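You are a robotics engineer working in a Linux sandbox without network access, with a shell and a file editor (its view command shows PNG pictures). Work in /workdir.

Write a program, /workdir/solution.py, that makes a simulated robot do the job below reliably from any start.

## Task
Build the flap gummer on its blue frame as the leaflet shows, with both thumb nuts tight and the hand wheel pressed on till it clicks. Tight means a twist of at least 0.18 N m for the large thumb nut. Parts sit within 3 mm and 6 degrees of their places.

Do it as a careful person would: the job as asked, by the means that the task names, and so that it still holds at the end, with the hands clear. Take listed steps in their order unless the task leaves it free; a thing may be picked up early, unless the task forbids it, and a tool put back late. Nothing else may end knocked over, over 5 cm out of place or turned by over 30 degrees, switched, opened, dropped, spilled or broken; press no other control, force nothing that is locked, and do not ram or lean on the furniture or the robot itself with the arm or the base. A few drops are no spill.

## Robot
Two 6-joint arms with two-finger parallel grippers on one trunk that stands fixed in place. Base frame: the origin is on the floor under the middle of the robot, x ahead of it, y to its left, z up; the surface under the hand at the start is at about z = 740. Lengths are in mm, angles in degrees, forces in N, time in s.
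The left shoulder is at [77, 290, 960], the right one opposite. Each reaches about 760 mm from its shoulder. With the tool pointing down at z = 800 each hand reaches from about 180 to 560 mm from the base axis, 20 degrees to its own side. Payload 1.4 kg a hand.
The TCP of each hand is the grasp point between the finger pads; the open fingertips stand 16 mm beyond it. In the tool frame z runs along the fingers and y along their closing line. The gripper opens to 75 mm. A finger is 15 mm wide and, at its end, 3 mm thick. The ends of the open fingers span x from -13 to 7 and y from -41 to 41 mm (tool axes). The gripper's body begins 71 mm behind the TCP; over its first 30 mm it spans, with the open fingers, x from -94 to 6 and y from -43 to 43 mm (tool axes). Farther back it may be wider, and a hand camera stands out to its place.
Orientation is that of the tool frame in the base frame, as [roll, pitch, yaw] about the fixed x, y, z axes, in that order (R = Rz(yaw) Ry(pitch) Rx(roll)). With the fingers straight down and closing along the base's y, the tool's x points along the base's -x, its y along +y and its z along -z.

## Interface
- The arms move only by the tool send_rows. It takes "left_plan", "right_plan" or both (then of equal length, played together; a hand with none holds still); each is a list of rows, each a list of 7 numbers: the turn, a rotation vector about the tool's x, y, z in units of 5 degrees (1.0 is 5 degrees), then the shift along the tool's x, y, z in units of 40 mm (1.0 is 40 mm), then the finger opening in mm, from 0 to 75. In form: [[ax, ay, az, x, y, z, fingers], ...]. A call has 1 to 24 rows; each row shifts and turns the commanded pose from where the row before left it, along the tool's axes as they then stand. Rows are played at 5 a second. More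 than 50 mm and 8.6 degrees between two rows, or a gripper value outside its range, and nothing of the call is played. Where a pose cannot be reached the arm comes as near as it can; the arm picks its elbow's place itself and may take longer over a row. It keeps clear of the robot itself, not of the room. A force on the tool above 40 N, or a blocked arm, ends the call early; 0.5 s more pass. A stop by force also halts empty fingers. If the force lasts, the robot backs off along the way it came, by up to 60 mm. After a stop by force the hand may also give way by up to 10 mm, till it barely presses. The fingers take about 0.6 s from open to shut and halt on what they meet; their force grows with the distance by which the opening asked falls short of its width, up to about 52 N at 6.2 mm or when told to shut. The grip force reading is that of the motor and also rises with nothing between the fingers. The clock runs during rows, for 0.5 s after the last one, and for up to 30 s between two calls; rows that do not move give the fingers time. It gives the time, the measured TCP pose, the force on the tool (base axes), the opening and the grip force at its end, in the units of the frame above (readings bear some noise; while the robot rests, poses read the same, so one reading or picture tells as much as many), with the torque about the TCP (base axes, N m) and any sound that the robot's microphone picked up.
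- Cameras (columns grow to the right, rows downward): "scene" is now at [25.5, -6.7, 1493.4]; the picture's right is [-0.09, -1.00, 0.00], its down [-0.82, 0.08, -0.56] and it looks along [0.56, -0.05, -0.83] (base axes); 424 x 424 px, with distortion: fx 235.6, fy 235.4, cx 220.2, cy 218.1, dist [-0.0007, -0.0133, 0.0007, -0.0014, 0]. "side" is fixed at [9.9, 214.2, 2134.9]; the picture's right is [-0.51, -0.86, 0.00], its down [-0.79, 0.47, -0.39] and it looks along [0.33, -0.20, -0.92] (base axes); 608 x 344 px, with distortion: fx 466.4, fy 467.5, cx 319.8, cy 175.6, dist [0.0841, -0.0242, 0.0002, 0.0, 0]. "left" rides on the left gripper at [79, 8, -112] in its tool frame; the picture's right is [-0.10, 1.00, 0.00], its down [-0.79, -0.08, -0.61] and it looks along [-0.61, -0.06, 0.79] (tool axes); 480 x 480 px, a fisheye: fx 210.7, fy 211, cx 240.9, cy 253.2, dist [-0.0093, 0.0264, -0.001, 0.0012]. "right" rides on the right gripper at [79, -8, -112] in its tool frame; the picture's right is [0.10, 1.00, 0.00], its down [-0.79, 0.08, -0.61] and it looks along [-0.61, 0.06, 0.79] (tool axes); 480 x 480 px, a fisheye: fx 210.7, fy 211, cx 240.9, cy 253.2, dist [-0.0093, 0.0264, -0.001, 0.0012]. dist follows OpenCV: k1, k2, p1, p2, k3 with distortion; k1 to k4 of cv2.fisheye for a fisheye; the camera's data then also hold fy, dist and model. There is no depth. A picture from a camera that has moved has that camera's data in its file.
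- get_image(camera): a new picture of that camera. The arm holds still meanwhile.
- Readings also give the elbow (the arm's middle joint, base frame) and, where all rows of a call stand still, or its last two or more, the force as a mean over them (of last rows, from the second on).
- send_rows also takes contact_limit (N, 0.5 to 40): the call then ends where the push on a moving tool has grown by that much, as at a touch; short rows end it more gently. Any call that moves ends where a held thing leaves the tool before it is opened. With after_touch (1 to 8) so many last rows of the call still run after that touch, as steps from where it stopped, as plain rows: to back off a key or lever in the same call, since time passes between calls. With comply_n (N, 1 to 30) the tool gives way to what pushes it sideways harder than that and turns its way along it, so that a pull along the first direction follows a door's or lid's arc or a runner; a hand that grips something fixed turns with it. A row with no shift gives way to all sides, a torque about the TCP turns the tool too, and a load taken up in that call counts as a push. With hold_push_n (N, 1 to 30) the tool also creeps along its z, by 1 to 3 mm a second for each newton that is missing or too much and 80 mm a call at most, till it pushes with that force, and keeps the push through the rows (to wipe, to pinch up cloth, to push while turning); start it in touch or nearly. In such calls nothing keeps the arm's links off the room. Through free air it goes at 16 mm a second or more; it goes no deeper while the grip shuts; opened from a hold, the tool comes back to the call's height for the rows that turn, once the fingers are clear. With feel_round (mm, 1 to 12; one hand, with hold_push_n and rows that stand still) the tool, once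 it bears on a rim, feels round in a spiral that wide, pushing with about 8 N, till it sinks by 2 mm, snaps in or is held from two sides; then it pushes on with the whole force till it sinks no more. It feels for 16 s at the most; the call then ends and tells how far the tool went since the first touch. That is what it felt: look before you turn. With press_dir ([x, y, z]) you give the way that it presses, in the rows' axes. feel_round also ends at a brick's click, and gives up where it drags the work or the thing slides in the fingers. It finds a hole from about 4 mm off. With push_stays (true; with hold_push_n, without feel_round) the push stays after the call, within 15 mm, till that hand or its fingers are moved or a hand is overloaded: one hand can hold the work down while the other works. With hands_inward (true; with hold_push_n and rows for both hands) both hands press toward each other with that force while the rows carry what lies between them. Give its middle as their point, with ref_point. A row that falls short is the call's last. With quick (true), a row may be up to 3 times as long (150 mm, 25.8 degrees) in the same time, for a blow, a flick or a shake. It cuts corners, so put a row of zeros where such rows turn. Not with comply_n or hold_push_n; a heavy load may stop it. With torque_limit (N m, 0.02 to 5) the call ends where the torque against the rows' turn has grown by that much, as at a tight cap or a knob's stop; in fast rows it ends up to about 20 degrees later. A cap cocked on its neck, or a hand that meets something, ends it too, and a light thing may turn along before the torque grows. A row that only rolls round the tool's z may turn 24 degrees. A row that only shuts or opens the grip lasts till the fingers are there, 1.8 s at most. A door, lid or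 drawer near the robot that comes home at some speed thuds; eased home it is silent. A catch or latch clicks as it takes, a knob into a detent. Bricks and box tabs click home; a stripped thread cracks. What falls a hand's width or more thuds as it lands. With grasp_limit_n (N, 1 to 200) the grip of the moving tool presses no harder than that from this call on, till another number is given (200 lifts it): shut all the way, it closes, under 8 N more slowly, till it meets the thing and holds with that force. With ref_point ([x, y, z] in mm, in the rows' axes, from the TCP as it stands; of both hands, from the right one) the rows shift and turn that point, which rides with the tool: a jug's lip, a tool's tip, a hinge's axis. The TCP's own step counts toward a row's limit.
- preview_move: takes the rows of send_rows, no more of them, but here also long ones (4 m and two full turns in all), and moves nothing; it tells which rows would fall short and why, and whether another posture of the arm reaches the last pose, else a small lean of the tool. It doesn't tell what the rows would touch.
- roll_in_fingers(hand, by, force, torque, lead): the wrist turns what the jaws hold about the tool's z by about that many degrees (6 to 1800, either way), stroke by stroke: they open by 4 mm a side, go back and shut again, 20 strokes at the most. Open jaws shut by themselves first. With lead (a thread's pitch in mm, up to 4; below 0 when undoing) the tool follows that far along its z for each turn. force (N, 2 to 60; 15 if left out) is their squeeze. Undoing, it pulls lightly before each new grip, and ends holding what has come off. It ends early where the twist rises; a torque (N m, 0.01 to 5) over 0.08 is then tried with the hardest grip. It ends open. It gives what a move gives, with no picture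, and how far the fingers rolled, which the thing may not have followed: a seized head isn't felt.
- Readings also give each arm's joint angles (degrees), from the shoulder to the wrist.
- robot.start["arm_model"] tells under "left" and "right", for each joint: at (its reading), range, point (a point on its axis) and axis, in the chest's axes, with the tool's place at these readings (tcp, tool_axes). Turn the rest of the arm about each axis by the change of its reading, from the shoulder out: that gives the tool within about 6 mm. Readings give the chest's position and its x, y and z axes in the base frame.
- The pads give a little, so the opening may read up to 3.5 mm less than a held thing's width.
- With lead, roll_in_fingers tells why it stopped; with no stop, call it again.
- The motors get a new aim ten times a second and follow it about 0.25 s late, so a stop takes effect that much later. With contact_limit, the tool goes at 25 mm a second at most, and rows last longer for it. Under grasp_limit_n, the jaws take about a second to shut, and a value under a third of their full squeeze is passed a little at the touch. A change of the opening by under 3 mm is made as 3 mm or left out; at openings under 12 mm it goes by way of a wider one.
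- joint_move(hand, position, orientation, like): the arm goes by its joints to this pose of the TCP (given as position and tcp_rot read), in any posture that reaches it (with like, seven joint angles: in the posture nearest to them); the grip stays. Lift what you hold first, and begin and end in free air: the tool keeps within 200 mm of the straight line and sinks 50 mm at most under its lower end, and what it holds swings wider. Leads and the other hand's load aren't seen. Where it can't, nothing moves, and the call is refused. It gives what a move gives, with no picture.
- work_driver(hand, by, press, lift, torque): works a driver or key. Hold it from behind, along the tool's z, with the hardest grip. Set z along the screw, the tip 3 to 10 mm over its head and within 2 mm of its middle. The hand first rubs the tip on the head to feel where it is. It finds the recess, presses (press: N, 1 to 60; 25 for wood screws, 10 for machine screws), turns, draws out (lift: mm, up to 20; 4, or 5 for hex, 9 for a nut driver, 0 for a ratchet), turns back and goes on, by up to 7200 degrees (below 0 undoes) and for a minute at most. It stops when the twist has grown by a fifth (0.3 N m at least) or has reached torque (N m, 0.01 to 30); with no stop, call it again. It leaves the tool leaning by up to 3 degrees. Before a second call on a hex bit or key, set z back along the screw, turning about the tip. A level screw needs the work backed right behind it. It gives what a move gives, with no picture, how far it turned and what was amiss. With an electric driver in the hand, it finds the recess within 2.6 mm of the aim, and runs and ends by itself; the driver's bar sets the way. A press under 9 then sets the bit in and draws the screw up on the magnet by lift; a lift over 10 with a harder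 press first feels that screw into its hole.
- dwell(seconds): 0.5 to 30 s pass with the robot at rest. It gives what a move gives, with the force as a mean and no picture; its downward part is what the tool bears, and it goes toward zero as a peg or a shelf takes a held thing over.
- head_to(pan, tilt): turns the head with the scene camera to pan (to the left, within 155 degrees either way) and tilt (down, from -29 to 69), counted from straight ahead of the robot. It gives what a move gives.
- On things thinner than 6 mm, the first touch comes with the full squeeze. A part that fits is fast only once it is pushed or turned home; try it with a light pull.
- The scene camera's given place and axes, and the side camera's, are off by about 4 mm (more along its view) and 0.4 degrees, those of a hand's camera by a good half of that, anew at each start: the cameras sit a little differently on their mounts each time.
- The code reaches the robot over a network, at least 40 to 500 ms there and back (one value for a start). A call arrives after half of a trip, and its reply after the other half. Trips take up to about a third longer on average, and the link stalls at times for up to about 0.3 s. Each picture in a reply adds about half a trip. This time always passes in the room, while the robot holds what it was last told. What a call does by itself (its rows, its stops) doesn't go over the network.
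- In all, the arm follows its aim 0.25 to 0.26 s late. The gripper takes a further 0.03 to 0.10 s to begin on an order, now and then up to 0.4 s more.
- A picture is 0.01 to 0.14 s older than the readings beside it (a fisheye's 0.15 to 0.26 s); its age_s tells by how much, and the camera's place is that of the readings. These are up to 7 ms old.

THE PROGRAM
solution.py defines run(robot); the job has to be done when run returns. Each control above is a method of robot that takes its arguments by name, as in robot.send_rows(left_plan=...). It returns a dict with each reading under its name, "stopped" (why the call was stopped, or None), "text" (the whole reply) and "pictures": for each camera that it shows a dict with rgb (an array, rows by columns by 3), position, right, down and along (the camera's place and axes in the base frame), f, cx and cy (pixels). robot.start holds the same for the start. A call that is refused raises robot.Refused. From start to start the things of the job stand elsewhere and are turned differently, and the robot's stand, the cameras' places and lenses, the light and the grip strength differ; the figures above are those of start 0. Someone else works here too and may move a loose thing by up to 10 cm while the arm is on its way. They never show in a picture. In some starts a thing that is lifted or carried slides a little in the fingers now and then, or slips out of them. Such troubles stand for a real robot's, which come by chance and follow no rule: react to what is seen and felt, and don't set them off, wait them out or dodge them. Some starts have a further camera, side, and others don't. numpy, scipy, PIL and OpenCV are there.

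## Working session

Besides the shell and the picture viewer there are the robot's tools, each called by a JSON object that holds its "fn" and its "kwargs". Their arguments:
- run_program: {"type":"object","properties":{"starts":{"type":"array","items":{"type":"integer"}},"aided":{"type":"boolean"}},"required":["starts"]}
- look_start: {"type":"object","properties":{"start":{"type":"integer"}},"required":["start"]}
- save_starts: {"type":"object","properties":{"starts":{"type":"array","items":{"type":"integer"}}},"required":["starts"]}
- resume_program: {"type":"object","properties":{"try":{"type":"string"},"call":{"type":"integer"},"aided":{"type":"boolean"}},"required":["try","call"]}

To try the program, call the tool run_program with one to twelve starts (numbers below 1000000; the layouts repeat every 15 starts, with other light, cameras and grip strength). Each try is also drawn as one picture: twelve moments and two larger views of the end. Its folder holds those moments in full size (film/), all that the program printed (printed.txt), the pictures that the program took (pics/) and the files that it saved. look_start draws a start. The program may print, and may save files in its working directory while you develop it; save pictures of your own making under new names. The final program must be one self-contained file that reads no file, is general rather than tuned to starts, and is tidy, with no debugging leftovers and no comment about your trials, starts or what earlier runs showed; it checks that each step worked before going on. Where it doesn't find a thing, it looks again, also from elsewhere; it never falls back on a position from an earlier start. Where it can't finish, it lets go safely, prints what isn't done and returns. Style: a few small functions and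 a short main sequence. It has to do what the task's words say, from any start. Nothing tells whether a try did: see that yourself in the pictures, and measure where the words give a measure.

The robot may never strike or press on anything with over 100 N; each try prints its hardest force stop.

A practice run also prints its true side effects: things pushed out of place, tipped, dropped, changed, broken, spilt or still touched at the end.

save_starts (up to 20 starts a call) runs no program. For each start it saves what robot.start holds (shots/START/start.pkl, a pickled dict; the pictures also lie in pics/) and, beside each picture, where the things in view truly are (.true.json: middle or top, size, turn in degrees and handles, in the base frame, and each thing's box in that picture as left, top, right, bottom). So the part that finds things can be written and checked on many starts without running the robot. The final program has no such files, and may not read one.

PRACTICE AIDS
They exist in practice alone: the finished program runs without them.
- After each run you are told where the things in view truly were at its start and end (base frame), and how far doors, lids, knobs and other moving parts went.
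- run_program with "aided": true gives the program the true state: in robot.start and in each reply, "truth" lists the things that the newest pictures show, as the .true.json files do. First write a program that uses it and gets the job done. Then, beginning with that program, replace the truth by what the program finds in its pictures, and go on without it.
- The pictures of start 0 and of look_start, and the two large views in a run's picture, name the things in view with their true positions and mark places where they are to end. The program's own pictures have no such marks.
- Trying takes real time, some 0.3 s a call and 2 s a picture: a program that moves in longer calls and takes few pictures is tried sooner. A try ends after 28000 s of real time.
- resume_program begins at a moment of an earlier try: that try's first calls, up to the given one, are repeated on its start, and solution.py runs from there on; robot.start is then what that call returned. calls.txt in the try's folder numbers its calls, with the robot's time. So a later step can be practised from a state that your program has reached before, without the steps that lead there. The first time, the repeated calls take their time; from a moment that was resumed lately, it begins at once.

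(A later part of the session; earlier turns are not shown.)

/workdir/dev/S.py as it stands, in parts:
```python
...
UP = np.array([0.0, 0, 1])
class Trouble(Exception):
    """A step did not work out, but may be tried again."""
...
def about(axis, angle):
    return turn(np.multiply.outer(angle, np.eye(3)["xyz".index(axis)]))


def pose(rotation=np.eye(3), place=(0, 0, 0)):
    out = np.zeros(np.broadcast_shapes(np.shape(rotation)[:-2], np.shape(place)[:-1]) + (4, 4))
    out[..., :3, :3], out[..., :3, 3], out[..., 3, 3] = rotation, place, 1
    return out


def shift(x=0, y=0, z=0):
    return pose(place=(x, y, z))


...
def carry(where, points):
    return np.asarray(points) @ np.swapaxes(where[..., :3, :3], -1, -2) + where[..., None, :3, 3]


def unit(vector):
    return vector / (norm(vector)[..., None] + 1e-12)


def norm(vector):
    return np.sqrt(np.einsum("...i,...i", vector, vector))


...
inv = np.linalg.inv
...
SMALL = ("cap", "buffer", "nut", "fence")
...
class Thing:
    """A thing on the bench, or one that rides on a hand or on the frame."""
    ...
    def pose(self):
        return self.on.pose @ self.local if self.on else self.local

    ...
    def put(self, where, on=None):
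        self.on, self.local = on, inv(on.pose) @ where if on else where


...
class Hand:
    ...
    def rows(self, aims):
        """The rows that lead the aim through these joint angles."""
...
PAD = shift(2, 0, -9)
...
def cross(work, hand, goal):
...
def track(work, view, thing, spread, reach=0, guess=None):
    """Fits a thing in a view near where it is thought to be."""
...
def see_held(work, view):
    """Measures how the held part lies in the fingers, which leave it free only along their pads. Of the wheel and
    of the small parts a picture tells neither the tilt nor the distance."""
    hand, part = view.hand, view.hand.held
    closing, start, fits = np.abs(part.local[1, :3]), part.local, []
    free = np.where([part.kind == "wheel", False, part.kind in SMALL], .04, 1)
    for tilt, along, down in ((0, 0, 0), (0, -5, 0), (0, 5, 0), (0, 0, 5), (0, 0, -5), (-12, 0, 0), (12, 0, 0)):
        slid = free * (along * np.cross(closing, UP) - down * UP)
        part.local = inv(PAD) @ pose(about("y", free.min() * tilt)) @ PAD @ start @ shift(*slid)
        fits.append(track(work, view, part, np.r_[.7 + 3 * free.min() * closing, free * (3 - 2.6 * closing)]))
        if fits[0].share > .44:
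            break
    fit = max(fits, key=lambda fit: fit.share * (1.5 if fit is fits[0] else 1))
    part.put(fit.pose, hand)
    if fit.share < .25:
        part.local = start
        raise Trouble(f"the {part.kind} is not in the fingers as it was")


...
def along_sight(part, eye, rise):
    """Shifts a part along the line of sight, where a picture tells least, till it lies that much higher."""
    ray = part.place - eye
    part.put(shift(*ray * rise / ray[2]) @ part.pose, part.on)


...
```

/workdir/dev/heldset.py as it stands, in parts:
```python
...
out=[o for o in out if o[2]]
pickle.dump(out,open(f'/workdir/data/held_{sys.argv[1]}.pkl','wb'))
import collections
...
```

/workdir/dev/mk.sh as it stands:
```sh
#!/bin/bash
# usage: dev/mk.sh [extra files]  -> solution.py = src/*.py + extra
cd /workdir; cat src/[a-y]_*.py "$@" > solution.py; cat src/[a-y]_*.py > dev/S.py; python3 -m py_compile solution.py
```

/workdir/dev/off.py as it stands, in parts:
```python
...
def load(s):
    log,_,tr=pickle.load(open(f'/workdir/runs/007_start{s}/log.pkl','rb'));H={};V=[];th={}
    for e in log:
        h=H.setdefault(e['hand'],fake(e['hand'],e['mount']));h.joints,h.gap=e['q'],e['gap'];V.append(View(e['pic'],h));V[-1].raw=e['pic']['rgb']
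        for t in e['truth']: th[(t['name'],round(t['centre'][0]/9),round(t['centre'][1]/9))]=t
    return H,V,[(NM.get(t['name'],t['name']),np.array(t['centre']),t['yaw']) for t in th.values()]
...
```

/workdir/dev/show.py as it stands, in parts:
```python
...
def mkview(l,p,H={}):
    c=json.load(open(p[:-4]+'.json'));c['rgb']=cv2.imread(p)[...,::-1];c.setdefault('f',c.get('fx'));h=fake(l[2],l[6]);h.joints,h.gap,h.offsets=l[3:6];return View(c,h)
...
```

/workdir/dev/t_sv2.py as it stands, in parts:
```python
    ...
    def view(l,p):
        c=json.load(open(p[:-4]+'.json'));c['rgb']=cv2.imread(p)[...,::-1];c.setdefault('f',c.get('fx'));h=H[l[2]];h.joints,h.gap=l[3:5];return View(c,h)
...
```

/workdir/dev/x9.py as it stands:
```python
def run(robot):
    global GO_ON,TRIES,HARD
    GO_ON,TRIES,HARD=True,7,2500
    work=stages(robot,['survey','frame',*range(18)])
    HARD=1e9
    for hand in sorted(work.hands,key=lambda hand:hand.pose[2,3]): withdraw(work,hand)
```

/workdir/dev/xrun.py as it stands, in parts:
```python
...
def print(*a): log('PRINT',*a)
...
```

```bash
cd /workdir && dev/mk.sh dev/xrun.py dev/x9.py && cat > dev/heldtest.py <<'EOF'
# heldtest.py RUN kinds variant... : replays see_held variants against the truth
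from show import *
import sys,importlib,collections,S
import heldvar
np.set_printoptions(precision=1,suppress=True,linewidth=200)
class Wk:
    def __init__(s,o): s.o=o
    def besides(s,*t): return s.o
DATA=pickle.load(open(f'/workdir/data/held_{sys.argv[1]}.pkl','rb'));kinds=sys.argv[2].split(',');V=int(os.environ.get('V',0))
for var in sys.argv[3:]:
    fn=eval('heldvar.'+var);R=collections.defaultdict(list);t0=time.time()
    for run,n0,seq in DATA:
        if seq[0][0]!='look' or seq[0][3][0][7] not in kinds: continue
        part=None;rows=[]
        for e in seq:
            if e[0]=='rise' and part is not None and not os.environ.get('NORISE'):
                old=part.local;S.along_sight(part,part.on.eye,e[1]);part.taken=part.taken@inv(old)@part.local
            if e[0]!='look': continue
            _,n,(l,p),fits,frame,true=e;v=mkview(l,p);h=v.hand;d=fits[0]
            if part is None: part=Thing(d[7],d[8]);part.put(d[8],h);part.taken=part.local
            part.on=h;h.held=part
            try: share=fn(Wk([Thing(*t) for t in d[12]]),v)
            except Trouble: share=0
            if frame is None or true is None: continue
            rel=inv(frame)@part.pose;c=carry(rel,part.shape.middle*[part.kind=='x',part.kind=='x',1])[0];foot=carry(rel,part.shape.corners)[:,2].min()+1.3
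            tilt=np.degrees(np.arccos(min(1,abs(rel[2,2])))) if 'roller' not in part.kind else abs(np.degrees(np.arcsin(rel[2,0])))
            sight=unit((inv(frame)@shift(*part.place)-inv(frame)@v.pose)[:2,3]);exy=c[:2]-true[:2]
            if part.kind=='wiper': exy=exy-rel[:2,1]*8.1
            err=np.r_[exy@sight,exy@[sight[1],-sight[0]],foot-true[2],tilt-true[3]];R[part.kind].append(np.r_[err,share]);rows.append(f'{n}:{err}{share:.2f}')
        if V: print(run[9:],part.kind,' '.join(rows))
    for k,r in R.items():
        r=np.array(r);print(var,k,len(r),'mean',r.mean(0)[:4],'rms',np.sqrt((r[:,:4]**2).mean(0)),'p90',np.percentile(np.abs(r[:,:4]),90,0),'xy>1.5: %.0f%% >2.5: %.0f%%'%(100*(norm(r[:,:2])>1.5).mean(),100*(norm(r[:,:2])>2.5).mean()),'share %.2f fail %d'%(np.median(r[:,4]),(r[:,4]==0).sum()),'%.0fs'%(time.time()-t0))
EOF
cat > dev/heldvar.py <<'EOF'
from S import *
def old(work, view):
    hand, part = view.hand, view.hand.held
    closing, start, fits = np.abs(part.local[1, :3]), part.local, []
    free = np.where([part.kind == "wheel", False, part.kind in SMALL], .04, 1)
    for tilt, along, down in ((0, 0, 0), (0, -5, 0), (0, 5, 0), (0, 0, 5), (0, 0, -5), (-12, 0, 0), (12, 0, 0)):
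        slid = free * (along * np.cross(closing, UP) - down * UP)
        part.local = inv(PAD) @ pose(about("y", free.min() * tilt)) @ PAD @ start @ shift(*slid)
        fits.append(track(work, view, part, np.r_[.7 + 3 * free.min() * closing, free * (3 - 2.6 * closing)]))
        if fits[0].share > .44:
            break
    fit = max(fits, key=lambda fit: fit.share * (1.5 if fit is fits[0] else 1))
    part.put(fit.pose, hand)
    if fit.share < .25:
        part.local = start
        raise Trouble(f"the {part.kind} is not in the fingers as it was")
    return fit.share
def none(work,view): return .5
def anch(st=3,sz=3,sx=3,s0=.7,gain=1.5):
  def f(work, view):
    hand, part = view.hand, view.hand.held
    closing, start, fits = np.abs(part.local[1, :3]), part.local, []
    free = np.where([part.kind == "wheel", False, part.kind in SMALL], .04, 1)
    for tilt, along, down in ((0, 0, 0), (0, -5, 0), (0, 5, 0), (0, 0, 5), (0, 0, -5), (-12, 0, 0), (12, 0, 0)):
        slid = free * (along * np.cross(closing, UP) - down * UP)
        part.local = inv(PAD) @ pose(about("y", free.min() * tilt)) @ PAD @ start @ shift(*slid)
        fits.append(track(work, view, part, np.r_[s0 + st * free.min() * closing, free * np.where(closing>.7,.4,[sx,sx,sz])],0,None if fits else hand.pose@part.taken))
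        if fits[0].share > .44:
            break
    fit = max(fits, key=lambda fit: fit.share * (gain if fit is fits[0] else 1))
    part.put(fit.pose, hand)
    if fit.share < .25:
        part.local = start
        raise Trouble(f"the {part.kind} is not in the fingers as it was")
    if fit is not fits[0]: part.taken=part.local
    return fit.share
  return f
EOF
(./py dev/heldtest.py 023 "trough,wiper,brass roller,red roller,table,block" old none > /tmp/a.txt &  ./py dev/heldtest.py 023 "trough,wiper,brass roller,red roller,table,block" "anch()" "anch(.5,1.5)" > /tmp/b.txt; wait); cat /tmp/a.txt /tmp/b.txt
```

```text
old block 97 mean [ 0.6 -0.2  0.1 -0.1] rms [1.1 0.4 0.9 1.3] p90 [1.9 0.8 1.5 2. ] xy>1.5: 28% >2.5: 2% share 0.67 fail 0 42s
old trough 66 mean [ 0.3  0.2 -0.1 -0.1] rms [1.  0.5 1.1 0.6] p90 [1.4 0.8 1.9 0.8] xy>1.5: 12% >2.5: 3% share 0.54 fail 0 42s
old brass roller 57 mean [  4.3   2.3   3.  -89.6] rms [ 7.4  4.   3.8 89.6] p90 [ 9.   6.2  6.  90.4] xy>1.5: 100% >2.5: 100% share 0.59 fail 0 42s
old wiper 113 mean [ 0.7  0.3  2.2 -0.7] rms [1.6 0.9 4.8 2.4] p90 [2.1 1.6 8.6 4.6] xy>1.5: 32% >2.5: 10% share 0.68 fail 0 42s
old red roller 23 mean [ -0.1  -0.    4.1 -89.3] rms [ 0.6  0.5  4.9 89.3] p90 [ 0.9  0.8  6.8 90.1] xy>1.5: 4% >2.5: 0% share 0.62 fail 0 42s
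old table 15 mean [-0.7 -0.1  1.5 -0.6] rms [1.7 0.9 4.3 2.4] p90 [3.4 1.2 6.8 4.1] xy>1.5: 20% >2.5: 20% share 0.64 fail 0 42s
none block 97 mean [-0.1 -0.2  0.6 -0. ] rms [1.  0.5 1.4 0.6] p90 [1.5 0.8 2.  0.8] xy>1.5: 13% >2.5: 3% share 0.50 fail 0 6s
none trough 66 mean [ 2.   0.2  0.6 -0.3] rms [3.6 0.6 3.  1.8] p90 [7.1 1.  4.7 0.9] xy>1.5: 48% >2.5: 38% share 0.50 fail 0 6s
none brass roller 57 mean [  4.1   2.5   3.9 -89.7] rms [ 7.2  4.4  4.7 89.7] p90 [ 9.3  6.9  6.5 90.7] xy>1.5: 100% >2.5: 100% share 0.50 fail 0 6s
none wiper 113 mean [ 0.7 -0.2 -9.5  3.6] rms [ 2.9  0.8 21.3  7.9] p90 [ 3.8  1.4 22.  14.1] xy>1.5: 33% >2.5: 17% share 0.50 fail 0 6s
none red roller 23 mean [  3.2  -0.5   0.3 -89.4] rms [ 3.4  0.8  3.1 89.4] p90 [ 4.6  1.5  5.5 90.3] xy>1.5: 100% >2.5: 78% share 0.50 fail 0 6s
none table 15 mean [ 3.7  0.1 -9.2  2.6] rms [ 5.7  1.  15.6  8.6] p90 [10.1  1.5 22.2 13.4] xy>1.5: 60% >2.5: 60% share 0.50 fail 0 6s
anch() block 97 mean [ 0.6 -0.2  0.1 -0. ] rms [1.1 0.4 0.8 1.3] p90 [1.9 0.8 1.3 1.9] xy>1.5: 25% >2.5: 1% share 0.67 fail 0 42s
anch() trough 66 mean [ 0.3  0.2 -0.1 -0. ] rms [1.1 0.5 1.2 0.5] p90 [1.5 0.9 2.1 0.8] xy>1.5: 14% >2.5: 3% share 0.53 fail 0 42s
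anch() brass roller 57 mean [  4.3   2.3   3.  -89.6] rms [ 7.4  4.   3.8 89.6] p90 [ 8.9  6.2  6.  90.5] xy>1.5: 100% >2.5: 100% share 0.59 fail 0 42s
anch() wiper 113 mean [ 0.3  0.3  1.7 -0.4] rms [1.3 1.2 4.9 1.9] p90 [1.8 1.4 8.5 3.3] xy>1.5: 23% >2.5: 10% share 0.67 fail 0 42s
anch() red roller 23 mean [ -0.   -0.    4.1 -89.3] rms [ 0.6  0.5  4.8 89.3] p90 [ 0.9  0.8  6.8 90. ] xy>1.5: 4% >2.5: 0% share 0.62 fail 0 42s
anch() table 15 mean [-0.7 -0.2  0.5 -0.1] rms [1.7 0.9 3.8 2.1] p90 [3.4 1.3 5.1 2.5] xy>1.5: 20% >2.5: 20% share 0.72 fail 0 42s
anch(.5,1.5) block 97 mean [ 0.5 -0.2  0.2 -0.1] rms [1.  0.4 0.8 0.6] p90 [1.8 0.8 1.3 0.9] xy>1.5: 21% >2.5: 2% share 0.67 fail 0 32s
anch(.5,1.5) trough 66 mean [ 0.4  0.2 -0.2  0. ] rms [1.1 0.6 1.3 0.5] p90 [1.5 0.9 2.3 0.8] xy>1.5: 15% >2.5: 3% share 0.53 fail 0 32s
anch(.5,1.5) brass roller 57 mean [  4.2   2.4   3.1 -89.6] rms [ 7.4  4.1  3.8 89.6] p90 [ 8.9  6.4  6.  90.3] xy>1.5: 100% >2.5: 100% share 0.59 fail 0 32s
anch(.5,1.5) wiper 113 mean [ 0.9  0.1 -1.2  0.4] rms [2.2 1.2 5.4 2.8] p90 [2.4 1.5 8.4 3.8] xy>1.5: 22% >2.5: 11% share 0.66 fail 0 32s
anch(.5,1.5) red roller 23 mean [  0.   -0.    4.  -89.4] rms [ 0.6  0.5  4.8 89.4] p90 [ 1.   0.9  6.6 90.4] xy>1.5: 0% >2.5: 0% share 0.62 fail 0 32s
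anch(.5,1.5) table 15 mean [-0.7 -0.3  0.4  0.2] rms [1.7 0.9 3.7 1.1] p90 [3.4 1.3 5.3 1.8] xy>1.5: 20% >2.5: 20% share 0.70 fail 0 32s
```

```bash
cd /workdir && sed -i "s/tilt-true\[3\]\]/tilt-(true[3] if 'roller' not in part.kind else abs(90-true[3]))]/" dev/heldtest.py && (V=1 ./py dev/heldtest.py 023 "wiper,table" none > /tmp/a.txt &  V=1 ./py dev/heldtest.py 023 "wiper,table" "anch()" > /tmp/b.txt; wait); cat /tmp/a.txt /tmp/b.txt | sed 's/  */ /g; s/\[ /[/g; s/ \]/]/g' | cut -c1-420
```

```text
45 wiper 
45 wiper 341:[0.5 -0.6 -2.2 -0.5]0.50 343:[0.3 -0.9 -0.4 -1.]0.50 348:[-0.2 -0.7 -1.8 0.8]0.50 355:[0.5 -0.6 -1.4 -0.7]0.50
46 wiper 
46 wiper 479:[1.7 0.6 1.2 -0.5]0.50 482:[1.6 0.8 0.6 -0.4]0.50 484:[1.9 1.5 0.7 0.2]0.50 488:[1.1 0.5 -0.4 0.6]0.50
48 wiper 477:[0.7 -0.7 4.8 -0.5]0.50 479:[0.6 0. 2.5 0.3]0.50 485:[-0.1 -0.2 5.2 0.4]0.50
50 wiper 364:[-0.5 0.1 1.2 -0.1]0.50 367:[0.1 0.4 0.3 0.2]0.50 373:[-0.6 0.3 -0.6 0.5]0.50
50 table 
50 table 
50 table 1046:[-0.5 0.1 4. -0.3]0.50 1049:[-0.7 -0.4 18.4 -10.5]0.50 1055:[-0.1 -1.2 3.2 0.3]0.50 1059:[0.1 0.6 3.3 1.5]0.50 1066:[-2.3 -1.7 -18.2 14.1]0.50 1074:[0.4 -0.4 -20.3 13.8]0.50 1079:[-0.8 -0.3 -18.8 12.8]0.50
51 wiper 
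51 wiper 
51 wiper 423:[0.9 -1. -1.4 -0.3]0.50 425:[1. -0.5 -3.7 1.]0.50 429:[0.9 -0.4 -4.5 0.8]0.50 435:[1. -0.6 -5.2 -0.1]0.50
51 table 1136:[3.6 2.9 -17.8 2.1]0.50 1139:[6.2 0.7 -4.4 -3.5]0.50 1145:[7.1 0.7 -8.6 -4.9]0.50
55 wiper 400:[1.7 -0.3 2.3 1.1]0.50 402:[2.2 -0.6 4.3 -0.2]0.50 407:[2. -0. 3.8 0.2]0.50 416:[0.6 -0.7 3.7 -0.1]0.50 418:[1. 0.7 -8. 5.2]0.50 422:[0.1 -1.4 -13.4 8.6]0.50 428:[0.6 -1.8 -13.7 9.5]0.50 431:[0.3 1. -13.6 8.1]0.50 436:[0. -1.5 -13.9 9.4]0.50 445:[0.4 -0.4 -13. 9.]0.50 449:[-1. 1.4 -13. 8.7]0.50 454:[0.1 -2. -14. 9.7]0.50 459:[-0.6 -1.5 -13.1 9.5]0.50
55 wiper 489:[0.7 0.8 -0.7 -0.]0.50 492:[-0.2 0.5 -0.4 0.4]0.50 496:[0.6 1.2 -0.6 0.6]0.50 501:[-0.1 0. -0.3 0.5]0.50 508:[0.2 0.2 -0.1 0.1]0.50 517:[-0.1 0.7 0.1 -0.2]0.50 522:[0.1 0.1 0.3 -0.]0.50 531:[0.4 0.6 0.1 0.3]0.50 539:[-0.5 0.5 0.2 -0.2]0.50 548:[-0.1 0.6 0.1 -0.4]0.50 552:[0.1 0.4 0.4 -0.3]0.50 559:[-0. 0.6 -0.1 0.6]0.50 568:[-0.2 0.9 0. -0.5]0.50 575:[-0.2 0.3 0.4 -0.3]0.50
55 wiper 607:[-0.4 0. -1.1 0.1]0.50 609:[-0.1 -0.1 -1.1 -0.3]0.50 615:[0.1 -0.2 -1.3 0.2]0.50 622:[0.3 -0.1 2.8 -0.6]0.50 627:[0.6 0.1 0.1 -0.1]0.50 636:[1.2 -0.3 -10.2 2.9]0.50 638:[1. 0.2 -11.1 2.3]0.50 644:[0.4 0.5 -10.7 2.8]0.50 651:[-0.1 -0.3 -10.7 1.9]0.50 660:[-0.9 -1.2 -3. 0.9]0.50 667:[-0.9 -0.5 -3.4 0.]0.50 677:[-1.7 -1.2 8.7 -1.9]0.50 684:[-3.9 0.1 11.1 0.1]0.50
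55 wiper 718:[-2.7 0.3 -7.8 -0.]0.50 720:[-2.3 -0.8 -7.5 0.3]0.50 727:[-1.9 -0.6 -5.6 -1.3]0.50 737:[-2.3 -1.2 5.5 -9.7]0.50 744:[2.8 0.1 -23.2 -2.4]0.50 755:[8.5 -2.2 -65.2 21.1]0.50 766:[8.5 -1. -63.6 21.6]0.50 773:[8.6 -1.6 -65.2 22.2]0.50 784:[8.6 -1.1 -63.4 22.2]0.50 791:[8.4 -1.2 -65.3 23.1]0.50 802:[8.5 -1.6 -66. 22.1]0.50 813:[9. -1.3 -66. 23.6]0.50 820:[8. -0.9 -65.5 22.7]0.50 831:[7.8 -1.3 -64.6 22.4]0.50 8
55 wiper 880:[-1.2 0.2 -4.7 0.1]0.50 883:[-0.7 -0. -4.9 0.2]0.50 889:[-1.1 0.1 -3.9 0.1]0.50 896:[-1.2 -0. -4.2 -0.1]0.50 903:[-2. -0.6 -6.8 1.1]0.50 913:[-3.2 0.7 -9.8 7.8]0.50 920:[-3.3 1.6 -14.9 10.9]0.50 930:[-3.1 1.5 -16.1 12.2]0.50 937:[-1.4 3. -16.8 14.6]0.50
55 wiper 987:[-0.2 -1.2 -0. 0.2]0.50 990:[-1.1 -0.4 -2.5 0.1]0.50 998:[-0.9 0.1 -2. 0.4]0.50 1007:[-0.8 -0.7 -6.2 2.3]0.50 1014:[-1. -0.9 -6. 1.5]0.50 1023:[-0.9 -0.2 -8.7 3.4]0.50 1030:[-0.9 -0.7 -8.7 3.8]0.50 1039:[-1.2 -0.5 -9.1 3.3]0.50 1048:[-1.4 -0.6 -9.2 4.2]0.50 1057:[-1. -0.3 -9.1 3.4]0.50 1060:[-1.4 -0.3 -9.1 3.7]0.50 1063:[-1.3 -0.4 -10.1 3.7]0.50 1072:[-1.4 -0.5 -9.2 4.1]0.50
56 wiper 414:[0.1 -0.5 -0.2 -0.3]0.50 417:[-0.2 -0.4 -1.2 -0.4]0.50 423:[-0.4 -0. -1.7 0.8]0.50
57 wiper 453:[-0.2 0.1 3.8 -0.9]0.50 456:[0.6 -0.2 2.5 -0.1]0.50 463:[0. 0. 1.7 -0.]0.50
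58 wiper 683:[1.4 -0.3 0.1 0.3]0.50 686:[1.2 -0.2 -2.1 0.5]0.50 689:[1. 0.3 -1.5 0.7]0.50 696:[1. 0.5 -1.3 -0.4]0.50 699:[1.7 0.3 -1.5 0.6]0.50 704:[1.2 -0.3 -2.9 0.6]0.50
64 wiper 
64 wiper 444:[0.9 0.2 -1.7 0.5]0.50 446:[0.5 -0.3 -2.4 0.6]0.50 448:[1.2 0.5 -1.9 -0.3]0.50 453:[0.6 -0.4 -1.6 -0.5]0.50 457:[0.4 -0.9 -1.9 0.3]0.50
64 table 997:[4.6 0.1 -14.1 0.5]0.50 1000:[6.6 0.2 -5.5 -4.9]0.50 1007:[8.8 0.5 -4. -7.1]0.50 1014:[11.2 -0.1 -23.5 12.6]0.50 1017:[10.9 0.1 -31. 12.6]0.50
none wiper 113 mean [0.7 -0.2 -9.5 3.6] rms [2.9 0.8 21.3 7.9] p90 [3.8 1.4 22. 14.1] xy>1.5: 33% >2.5: 17% share 0.50 fail 0 2s
none table 15 mean [3.7 0.1 -9.2 2.6] rms [5.7 1. 15.6 8.6] p90 [10.1 1.5 22.2 13.4] xy>1.5: 60% >2.5: 60% share 0.50 fail 0 2s
45 wiper 
45 wiper 341:[0.3 -0.5 -1.2 -0.9]0.65 343:[0.2 -0.7 -0.5 -0.4]0.69 348:[-0.4 -0.6 -0.8 0.4]0.60 355:[0.4 -0.5 -1.5 -0.7]0.64
46 wiper 
46 wiper 479:[0.8 0.4 2.4 -0.7]0.68 482:[0.7 0.7 1.3 -0.3]0.69 484:[1. 1.3 -0.2 -0.2]0.72 488:[0.7 0.4 -2.1 2.1]0.66
48 wiper 477:[1.1 -0.5 -2.5 2.3]0.78 479:[0.9 0.2 3.9 -1.9]0.80 485:[0.2 -0.2 2.9 -0.6]0.70
50 wiper 364:[0.1 0.3 -0.6 1.]0.62 367:[0.5 0.6 0.8 -0.7]0.59 373:[-0.1 0.4 1. -0.1]0.70
50 table 
50 table 
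50 table 1046:[-0.4 0.1 1.8 0.1]0.82 1049:[0.8 0.8 3.2 -6.8]0.46 1055:[0.3 -1.1 2.2 0.2]0.66 1059:[0.6 1. 4.7 -1.5]0.60 1066:[-2.3 -1.5 -4.6 2.9]0.62 1074:[0.6 -0.2 -3.3 0.4]0.64 1079:[-0.6 -0.3 -5.2 0.8]0.62
51 wiper 
51 wiper 
51 wiper 423:[-0.6 -1. 0. 0.2]0.67 425:[-0.4 -0.3 -0.1 0.3]0.72 429:[-0.5 -0.3 -0.9 0.]0.70 435:[-0.4 -0.4 -1.7 -0.7]0.72
51 table 1136:[-4.2 2.1 -5.1 1.9]0.70 1139:[-0.3 -0.2 3.2 -0.1]0.77 1145:[-0.7 -0.1 0.3 -0.7]0.72
55 wiper 400:[0.7 0.2 -1.7 2.]0.81 402:[-0.3 -0.5 0.8 4.1]0.71 407:[-0.2 -0.3 8. -2.2]0.81 416:[2.2 -0.9 3.1 -2.]0.62 418:[1.9 0.8 2.2 -1.3]0.78 422:[2. -2. -2.8 -0.]0.66 428:[1.7 -1.9 5.4 -0.3]0.70 431:[1. 1. -4.1 0.]0.72 436:[2.4 -2.2 -2.8 0.6]0.67 445:[1.2 -0.5 7.8 -1.7]0.74 449:[-0.2 2.2 -4.9 1.]0.76 454:[1.8 -2.4 -3. 0.8]0.66 459:[1.3 -1.9 2.3 -0.4]0.77
55 wiper 489:[1.3 1.4 -4.1 -0.2]0.82 492:[0.5 0.5 13.2 0.1]0.56 496:[1.4 1.4 -0.8 1.6]0.82 501:[0.5 0.3 2.2 -0.]0.63 508:[1.1 0.5 8.3 -1.8]0.64 517:[1. 1.2 12.5 -4.1]0.60 522:[1.1 0.7 12.9 -3.5]0.61 531:[1.5 1.2 11.8 -3.5]0.60 539:[0.2 1.1 9.3 -2.5]0.60 548:[1.1 1.2 12. -4.1]0.59 552:[1. 1. 11.1 -3.5]0.61 559:[1.2 1.3 12.1 -3.2]0.59 568:[0.7 1.6 9.9 -3.8]0.64 575:[1. 1. 12.6 -3.7]0.59
55 wiper 607:[-0.4 0.6 -6.2 1.5]0.74 609:[-0.7 0.4 -5. -0.3]0.80 615:[1.1 -0.1 0.8 2.1]0.76 622:[-0.5 0.4 5.6 -0.8]0.57 627:[0.6 0.5 5. -1.2]0.59 636:[0.5 0.5 -1.1 -1.2]0.68 638:[0.6 1.1 0.1 -0.5]0.63 644:[-0.5 1. -2.5 -0.9]0.65 651:[-0.4 0.7 -0.5 -0.3]0.61 660:[2.9 -0.1 9.9 -1.9]0.59 667:[-0.9 0.4 -2.1 2.2]0.62 677:[-0.2 0.6 -1.9 1.4]0.64 684:[-3.5 1.2 -7.3 4.9]0.70
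55 wiper 718:[0.4 0.5 3.5 -0.2]0.77 720:[-0. 0.2 7.8 -2.3]0.56 727:[1.4 0.4 6.3 -2.6]0.74 737:[-1.3 0.8 3. -3.3]0.61 744:[1.4 -0. 8.5 -2.8]0.66 755:[0.5 -0. -0.9 -0.3]0.77 766:[0.7 1. 1.2 0.2]0.76 773:[0.5 0.2 -0.7 -0.5]0.77 784:[0.6 0.5 0.6 -0.5]0.70 791:[0.1 0.5 1.3 -0.5]0.71 802:[0.3 0.4 -0.3 -0.4]0.73 813:[0.7 0.4 -0.7 0.2]0.72 820:[-0. 0.7 -0.2 -0.3]0.70 831:[0. 0.3 0.7 -0.5]0.71 841:[1.3 0.6 1. -0.5]0.69 848:[0
55 wiper 880:[-0.5 0.3 -2.1 1.6]0.81 883:[1.6 -0.1 3.4 1.9]0.70 889:[-0.3 0.4 -1.5 -0.2]0.86 896:[-1.1 0.5 -4.2 2.]0.71 903:[-1.7 0.5 -4.3 1.1]0.70 913:[-4.7 1.8 4.8 0.]0.49 920:[-5.4 3.5 -4.1 -0.4]0.67 930:[-5.3 5.9 -2.9 -0.6]0.71 937:[-1.9 5.7 8.2 3.]0.51
55 wiper 987:[1.1 -1. -0.7 3.8]0.67 990:[0.4 -0. 8.5 -3.]0.70 998:[0.6 0.3 8. -2.6]0.67 1007:[0.5 -0.2 4. -2.5]0.62 1014:[1.2 -0.3 2.4 -2.7]0.66 1023:[1.5 0.2 2.8 -2.5]0.63 1030:[1.4 -0.2 0.6 -1.3]0.67 1039:[0.3 -0. 2.1 -2.6]0.63 1048:[0.8 -0.2 -0.3 -1.]0.64 1057:[1.5 0.1 2.8 -2.6]0.65 1060:[0.9 0.1 -0.9 -1.3]0.67 1063:[0.3 0.1 1. -2.2]0.64 1072:[1. -0. 1.9 -1.8]0.63
56 wiper 414:[-0.5 -0.6 2.4 -0.3]0.62 417:[-0.1 -0.2 -0.1 -0.5]0.66 423:[-0.2 0.1 -0.8 0.4]0.59
57 wiper 453:[-0.3 0.4 1.6 0.2]0.57 456:[0.5 -0. 2.5 -0.8]0.62 463:[-0.2 0.2 2.4 -1.1]0.72
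58 wiper 683:[0.9 -0.1 -0.3 2.5]0.78 686:[0.4 -0.2 -1.2 1.]0.73 689:[0.6 0.5 -2.7 3.1]0.72 696:[0.4 0.6 0.5 1.]0.86 699:[3.7 0.3 2.1 -0.8]0.64 704:[0.8 -0.1 2. -2.3]0.71
64 wiper 
64 wiper 444:[0.1 0.1 0.6 0.3]0.57 446:[-0.3 -0.6 -2.2 0.6]0.60 448:[0.5 0.2 -1.3 -0.4]0.58 453:[0.9 -0.7 -3.1 3.7]0.53 457:[-0.3 -1.1 0.8 -0.2]0.61
64 table 997:[-4.1 -0.9 -3. 1.2]0.82 1000:[-0.1 -0.7 2.1 -0.3]0.77 1007:[0.3 -0.5 1.4 -0.1]0.77 1014:[0.2 -0.9 7.6 0.4]0.84 1017:[-0.2 -1. 2.1 -0.3]0.82
anch() wiper 113 mean [0.3 0.3 1.7 -0.4] rms [1.3 1.2 4.9 1.9] p90 [1.8 1.4 8.5 3.3] xy>1.5: 23% >2.5: 10% share 0.67 fail 0 10s
anch() table 15 mean [-0.7 -0.2 0.5 -0.1] rms [1.7 0.9 3.8 2.1] p90 [3.4 1.3 5.1 2.5] xy>1.5: 20% >2.5: 20% share 0.72 fail 0 10s
```

```bash
cd /workdir && K=wiper G=2 S=600 ./py dev/show.py 023_start55 489 517 422 755
```

```text
(no output)
```

View /tmp/o.png

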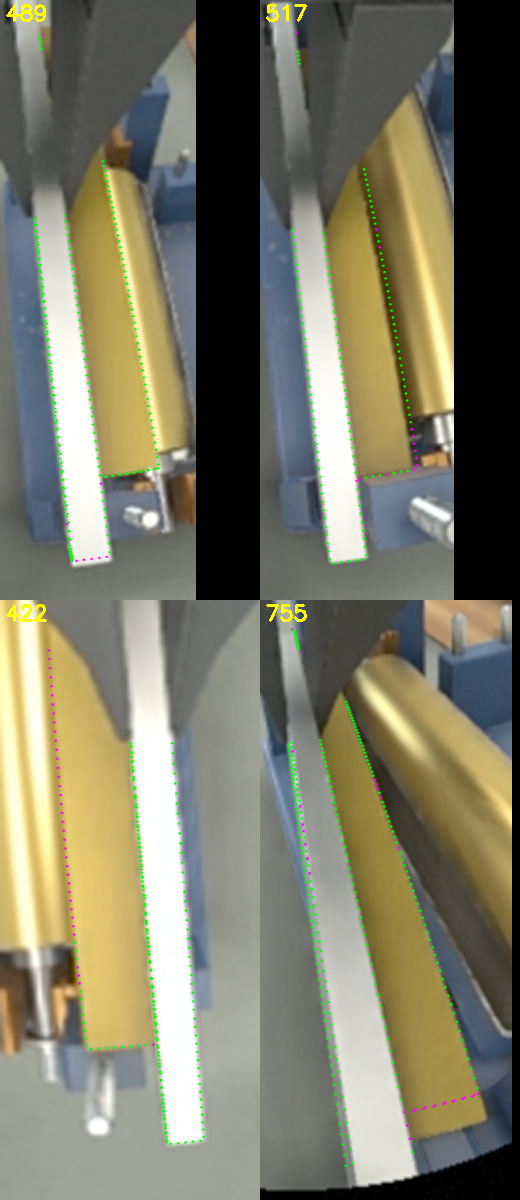

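```bash
cd /workdir && cat >> dev/heldvar.py <<'EOF'
def both(work,view):
    hand, part = view.hand, view.hand.held
    closing, start, fits = np.abs(part.local[1, :3]), part.local, []
    out=[]
    for tilt in (0,-5,5,-10,10,-16,16,-23,23):
        part.local = inv(PAD) @ pose(about("y", tilt)) @ PAD @ part.taken
        fits.append(track(work, view, part, np.r_[.7 - .5 * closing, np.where(closing>.7,.4,[3,3,.3])]))
    print('     ',np.array([f.share for f in fits])[[7,5,3,1,0,2,4,6,8]].round(2).tolist())
    part.put(fits[0].pose, hand);return fits[0].share
EOF
NORISE=1 V=1 ./py dev/heldtest.py 023 "wiper" both | sed 's/  */ /g; s/\[ /[/g; s/ \]/]/g' | cut -c1-520 | awk '/wiper/{c=0;print;next}{c++; if(c<=7)print}' | head -90
```

```text
 [0.46, 0.52, 0.65, 0.81, 0.76, 0.61, 0.48, 0.35, 0.26]
45 wiper 
 [0.28, 0.34, 0.31, 0.41, 0.65, 0.47, 0.31, 0.24, 0.25]
 [0.3, 0.4, 0.35, 0.47, 0.68, 0.48, 0.29, 0.26, 0.19]
 [0.29, 0.38, 0.4, 0.46, 0.61, 0.42, 0.32, 0.27, 0.36]
 [0.25, 0.36, 0.37, 0.47, 0.63, 0.44, 0.33, 0.27, 0.33]
45 wiper 341:[0.6 -0.4 -1.5 -0.9]0.65 343:[0.4 -0.7 -0.4 -0.5]0.68 348:[-0.2 -0.5 -1.5 0.1]0.61 355:[0.5 -0.5 -1.3 -0.7]0.63
 [0.16, 0.16, 0.38, 0.48, 0.65, 0.51, 0.33, 0.17, 0.22]
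46 wiper 
 [0.39, 0.57, 0.6, 0.63, 0.67, 0.62, 0.49, 0.41, 0.46]
 [0.43, 0.57, 0.61, 0.64, 0.67, 0.64, 0.52, 0.5, 0.46]
 [0.44, 0.58, 0.61, 0.66, 0.72, 0.66, 0.49, 0.41, 0.46]
 [0.37, 0.48, 0.54, 0.63, 0.71, 0.57, 0.46, 0.39, 0.41]
46 wiper 479:[0.8 0.4 1.3 -0.4]0.67 482:[0.7 0.8 0.8 -0.7]0.67 484:[1. 1.3 0.6 -0.3]0.72 488:[0.2 0.3 -0.4 0.1]0.71
 [0.44, 0.61, 0.7, 0.77, 0.71, 0.52, 0.5, 0.46, 0.4]
 [0.42, 0.57, 0.66, 0.78, 0.76, 0.55, 0.49, 0.46, 0.41]
 [0.35, 0.56, 0.65, 0.69, 0.59, 0.54, 0.46, 0.41, 0.41]
48 wiper 477:[0.8 -0.3 4. 1.2]0.71 479:[0.7 0.3 2.5 -0.5]0.76 485:[0. -0.2 5.2 -0.2]0.59
 [0.33, 0.31, 0.43, 0.52, 0.61, 0.45, 0.3, 0.26, 0.24]
 [0.34, 0.33, 0.4, 0.46, 0.58, 0.43, 0.26, 0.25, 0.23]
 [0.33, 0.37, 0.48, 0.58, 0.69, 0.52, 0.36, 0.29, 0.25]
50 wiper 364:[-0.4 0.3 0.8 0.5]0.61 367:[0.2 0.6 0.4 -0.6]0.58 373:[-0.4 0.4 -0.5 0.1]0.69
 [0.48, 0.46, 0.47, 0.57, 0.7, 0.54, 0.4, 0.34, 0.33]
51 wiper 
 [0.07, 0.08, 0.23, 0.31, 0.46, 0.25, 0.25, 0.12, 0.11]
51 wiper 
 [0.24, 0.28, 0.31, 0.35, 0.58, 0.56, 0.4, 0.28, 0.24]
 [0.29, 0.34, 0.35, 0.44, 0.65, 0.56, 0.29, 0.26, 0.27]
 [0.24, 0.32, 0.32, 0.37, 0.64, 0.55, 0.34, 0.27, 0.27]
 [0.21, 0.31, 0.35, 0.44, 0.65, 0.59, 0.37, 0.28, 0.28]
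51 wiper 423:[0.6 -0.7 -1.2 -0.2]0.58 425:[0.5 -0.1 -2.2 0.6]0.65 429:[0.5 -0. -2.9 0.3]0.64 435:[0.4 -0.1 -4.2 -0.1]0.65
 [0.51, 0.61, 0.67, 0.79, 0.81, 0.73, 0.46, 0.4, 0.44]
 [0.42, 0.49, 0.53, 0.66, 0.66, 0.63, 0.61, 0.4, 0.33]
 [0.45, 0.55, 0.65, 0.81, 0.81, 0.68, 0.42, 0.37, 0.36]
 [0.39, 0.58, 0.61, 0.57, 0.34, 0.31, 0.29, 0.29, 0.25]
 [0.57, 0.74, 0.78, 0.72, 0.47, 0.41, 0.37, 0.34, 0.33]
 [0.51, 0.63, 0.67, 0.62, 0.56, 0.38, 0.34, 0.34, 0.29]
 [0.51, 0.64, 0.67, 0.63, 0.48, 0.43, 0.39, 0.36, 0.29]
55 wiper 400:[1.8 0.1 1.9 1.4]0.81 402:[2.3 -0.4 4.4 -0.9]0.66 407:[2. 0.2 3.8 -1.2]0.81 416:[0.8 -0.6 3.7 0.]0.34 418:[1.2 1. -8.2 4.6]0.47 422:[7. -3.9 -14.7 8.5]0.56 428:[0.7 -2.4 -13.6 9.5]0.48 431:[2.1 2.6 -14.3 7.9]0.47 436:[0.2 -1.5 -13.8 9.3]0.41 445:[0.3 -0.4 -12.8 8.8]0.53 449:[7.3 4.2 -14.6 8.3]0.66 454:[6.2 -4.1 -15. 9.7]0.56 459:[0.1 -2.1 -13.2 9.3]0.54
 [0.42, 0.48, 0.67, 0.79, 0.8, 0.63, 0.53, 0.41, 0.41]
 [0.37, 0.51, 0.58, 0.67, 0.69, 0.54, 0.53, 0.51, 0.42]
 [0.38, 0.44, 0.57, 0.7, 0.81, 0.74, 0.56, 0.4, 0.39]
 [0.37, 0.46, 0.52, 0.6, 0.67, 0.58, 0.56, 0.42, 0.39]
 [0.39, 0.45, 0.53, 0.53, 0.58, 0.51, 0.49, 0.45, 0.4]
 [0.39, 0.41, 0.53, 0.59, 0.57, 0.47, 0.48, 0.4, 0.39]
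 [0.38, 0.41, 0.54, 0.6, 0.59, 0.48, 0.49, 0.43, 0.36]
55 wiper 489:[1.2 1. -1.4 -0.1]0.80 492:[0.3 0.8 -0.4 -0.6]0.69 496:[1.3 1.5 -0.6 1.5]0.81 501:[-0.3 0.4 -0.3 -1.2]0.67 508:[0.1 0.3 -0.2 -0.]0.58 517:[-0.1 0.8 0. -0.4]0.57 522:[0.1 0.2 0.3 -0.2]0.59 531:[0.4 0.8 -0. 0.2]0.58 539:[-0.5 0.6 0.2 -0.4]0.58 548:[-0.1 0.7 -0. -0.6]0.58 552:[0.1 0.5 0.4 -0.6]0.56 559:[-0.1 0.7 -0.1 0.5]0.57 568:[0.5 1.1 -0.1 -0.7]0.57 575:[-0.3 0.4 0.3 -0.4]0.59
 [0.41, 0.44, 0.51, 0.69, 0.7, 0.62, 0.34, 0.37, 0.36]
 [0.44, 0.45, 0.5, 0.72, 0.77, 0.63, 0.4, 0.44, 0.39]
 [0.38, 0.39, 0.43, 0.59, 0.72, 0.59, 0.47, 0.39, 0.39]
 [0.4, 0.42, 0.46, 0.52, 0.67, 0.6, 0.44, 0.46, 0.38]
 [0.37, 0.4, 0.44, 0.5, 0.67, 0.6, 0.48, 0.46, 0.38]
 [0.38, 0.4, 0.44, 0.49, 0.62, 0.68, 0.51, 0.47, 0.3]
 [0.37, 0.38, 0.44, 0.5, 0.63, 0.68, 0.56, 0.33, 0.37]
55 wiper 607:[0.1 0.3 -1.4 0.8]0.70 609:[0.4 0.2 -1.3 -1.3]0.77 615:[1. 0.5 -1. 1.6]0.72 622:[-1.6 0.4 2.9 -2.3]0.67 627:[-1.2 0.5 0.4 -1.7]0.67 636:[-2.2 0. -10.4 2.]0.62 638:[-2.3 0.6 -11.3 1.5]0.63 644:[-2.8 0.7 -11. 2.1]0.58 651:[-1.5 0.3 -10.8 1.1]0.50 660:[-0.8 0.4 -3.1 1.]0.58 667:[-0.9 0.8 -3.7 -1.4]0.61 677:[-1.5 0.3 8.7 -3.1]0.45 684:[-3.5 0.3 11.1 -0.3]0.34
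 [0.33, 0.37, 0.41, 0.51, 0.67, 0.58, 0.45, 0.38, 0.37]
 [0.3, 0.37, 0.44, 0.52, 0.62, 0.6, 0.41, 0.39, 0.4]
 [0.33, 0.34, 0.42, 0.48, 0.55, 0.68, 0.56, 0.44, 0.43]
 [0.28, 0.26, 0.3, 0.3, 0.41, 0.44, 0.46, 0.57, 0.39]
 [0.31, 0.31, 0.31, 0.31, 0.32, 0.31, 0.3, 0.3, 0.34]
 [0.4, 0.37, 0.37, 0.35, 0.36, 0.34, 0.33, 0.36, 0.46]
 [0.4, 0.38, 0.36, 0.33, 0.34, 0.36, 0.32, 0.35, 0.45]
55 wiper 718:[-1.5 2.2 -7.9 1.8]0.67 720:[-1.8 0.2 -7.3 -0.4]0.62 727:[-3.8 0.4 -5.5 -1.4]0.55 737:[-2.5 0.7 5.5 -7.4]0.41 744:[3.4 1.1 -23.2 -2.1]0.32 755:[8.7 -1.4 -65.2 20.8]0.36 766:[9. -0.2 -63.5 21.3]0.34 773:[9. -0.8 -65.1 22.]0.37 784:[8.9 -0.3 -63.3 22.1]0.31 791:[8.7 -0.3 -65.2 23.]0.32 802:[9. -0.7 -65.8 21.9]0.33 813:[9.4 -0.5 -65.8 23.4]0.35 820:[8.3 -0.1 -65.3 22.6]0.34 831:[8.2 -0.5 -64.4 22.3]0.35 841:[9.3 -0.2 -63.6 21.9]0.34 848:[8.4 -0.1 -63.8 22.9]0.32
 [0.37, 0.38, 0.43, 0.57, 0.78, 0.71, 0.53, 0.47, 0.4]
 [0.36, 0.37, 0.43, 0.47, 0.69, 0.59, 0.48, 0.42, 0.34]
 [0.39, 0.41, 0.44, 0.63, 0.84, 0.73, 0.43, 0.41, 0.38]
 [0.37, 0.38, 0.44, 0.56, 0.68, 0.62, 0.44, 0.35, 0.4]
 [0.34, 0.4, 0.47, 0.6, 0.61, 0.42, 0.41, 0.41, 0.18]
 [0.39, 0.55, 0.66, 0.45, 0.44, 0.44, 0.4, 0.21, 0.3]
 [0.43, 0.62, 0.7, 0.53, 0.32, 0.3, 0.33, 0.31, 0.31]
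55 wiper 880:[-0.7 0.6 -4.4 1.7]0.78 883:[-0.2 0.5 -4.8 -0.1]0.69 889:[-0.6 0.6 -3.6 0.1]0.84 896:[-0.6 0.6 -4. -1.6]0.68 903:[1.3 0.2 -6.9 0.3]0.61 913:[-2.7 1.5 -9.7 8.]0.44 920:[-3.6 1.4 -15. 10.9]0.32 930:[-2.5 1. -16.4 12.2]0.35 937:[-1.2 3.1 -16.9 14.6]0.28
 [0.47, 0.49, 0.54, 0.59, 0.6, 0.58, 0.48, 0.43, 0.33]
 [0.48, 0.51, 0.58, 0.64, 0.67, 0.63, 0.5, 0.48, 0.41]
 [0.39, 0.45, 0.52, 0.6, 0.55, 0.59, 0.52, 0.41, 0.32]
 [0.39, 0.49, 0.55, 0.59, 0.62, 0.56, 0.43, 0.46, 0.39]
 [0.41, 0.46, 0.55, 0.6, 0.64, 0.58, 0.41, 0.42, 0.42]
 [0.46, 0.5, 0.58, 0.61, 0.63, 0.54, 0.45, 0.4, 0.34]
 [0.42, 0.49, 0.59, 0.64, 0.58, 0.47, 0.39, 0.45, 0.37]
55 wiper 987:[0.6 -0.9 -0.1 1.5]0.60 990:[0.1 0.2 -2.4 -0.8]0.67 998:[-0. 0.7 -2. 0.3]0.55 1007:[-0.1 -0.1 -6.2 1.6]0.62 1014:[-0.3 -0.2 -5.9 0.5]0.64 1023:[-0.2 0.4 -8.6 2.9]0.63 1030:[0.9 -0.2 -8.8 3.1]0.58 1039:[-0.5 0. -9.1 2.8]0.63 1048:[-0.6 -0.1 -9.2 3.8]0.63 1057:[-0.3 0.2 -9.1 3.]0.65 1060:[0.3 0.1 -9.3 3.2]0.56 1063:[-0.6 0.2 -10.1 3.2]0.63 1072:[-0.7 0.1 -9.2 3.7]0.61
 [0.33, 0.36, 0.44, 0.49, 0.62, 0.59, 0.51, 0.36, 0.29]
 [0.32, 0.36, 0.49, 0.54, 0.65, 0.5, 0.39, 0.28, 0.24]
 [0.32, 0.36, 0.43, 0.46, 0.6, 0.5, 0.4, 0.27, 0.26]
56 wiper 414:[0.1 -0.4 -0.5 0.4]0.62 417:[-0.2 -0.2 -1.2 -0.3]0.65 423:[-0.3 0.2 -1.5 0.5]0.60
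 [0.4, 0.42, 0.41, 0.49, 0.57, 0.45, 0.38, 0.32, 0.24]
 [0.42, 0.45, 0.46, 0.53, 0.61, 0.48, 0.4, 0.32, 0.29]
 [0.44, 0.45, 0.53, 0.59, 0.72, 0.63, 0.49, 0.4, 0.3]
57 wiper 453:[-0.6 0.4 3.5 0.2]0.57 456:[0.3 -0. 2.4 0.]0.61 463:[-0.1 0.2 1.8 -0.6]0.72
 [0.54, 0.59, 0.65, 0.73, 0.73, 0.66, 0.59, 0.49, 0.41]
 [0.4, 0.52, 0.57, 0.68, 0.61, 0.67, 0.55, 0.43, 0.45]
 [0.41, 0.56, 0.63, 0.7, 0.71, 0.68, 0.53, 0.46, 0.43]
```

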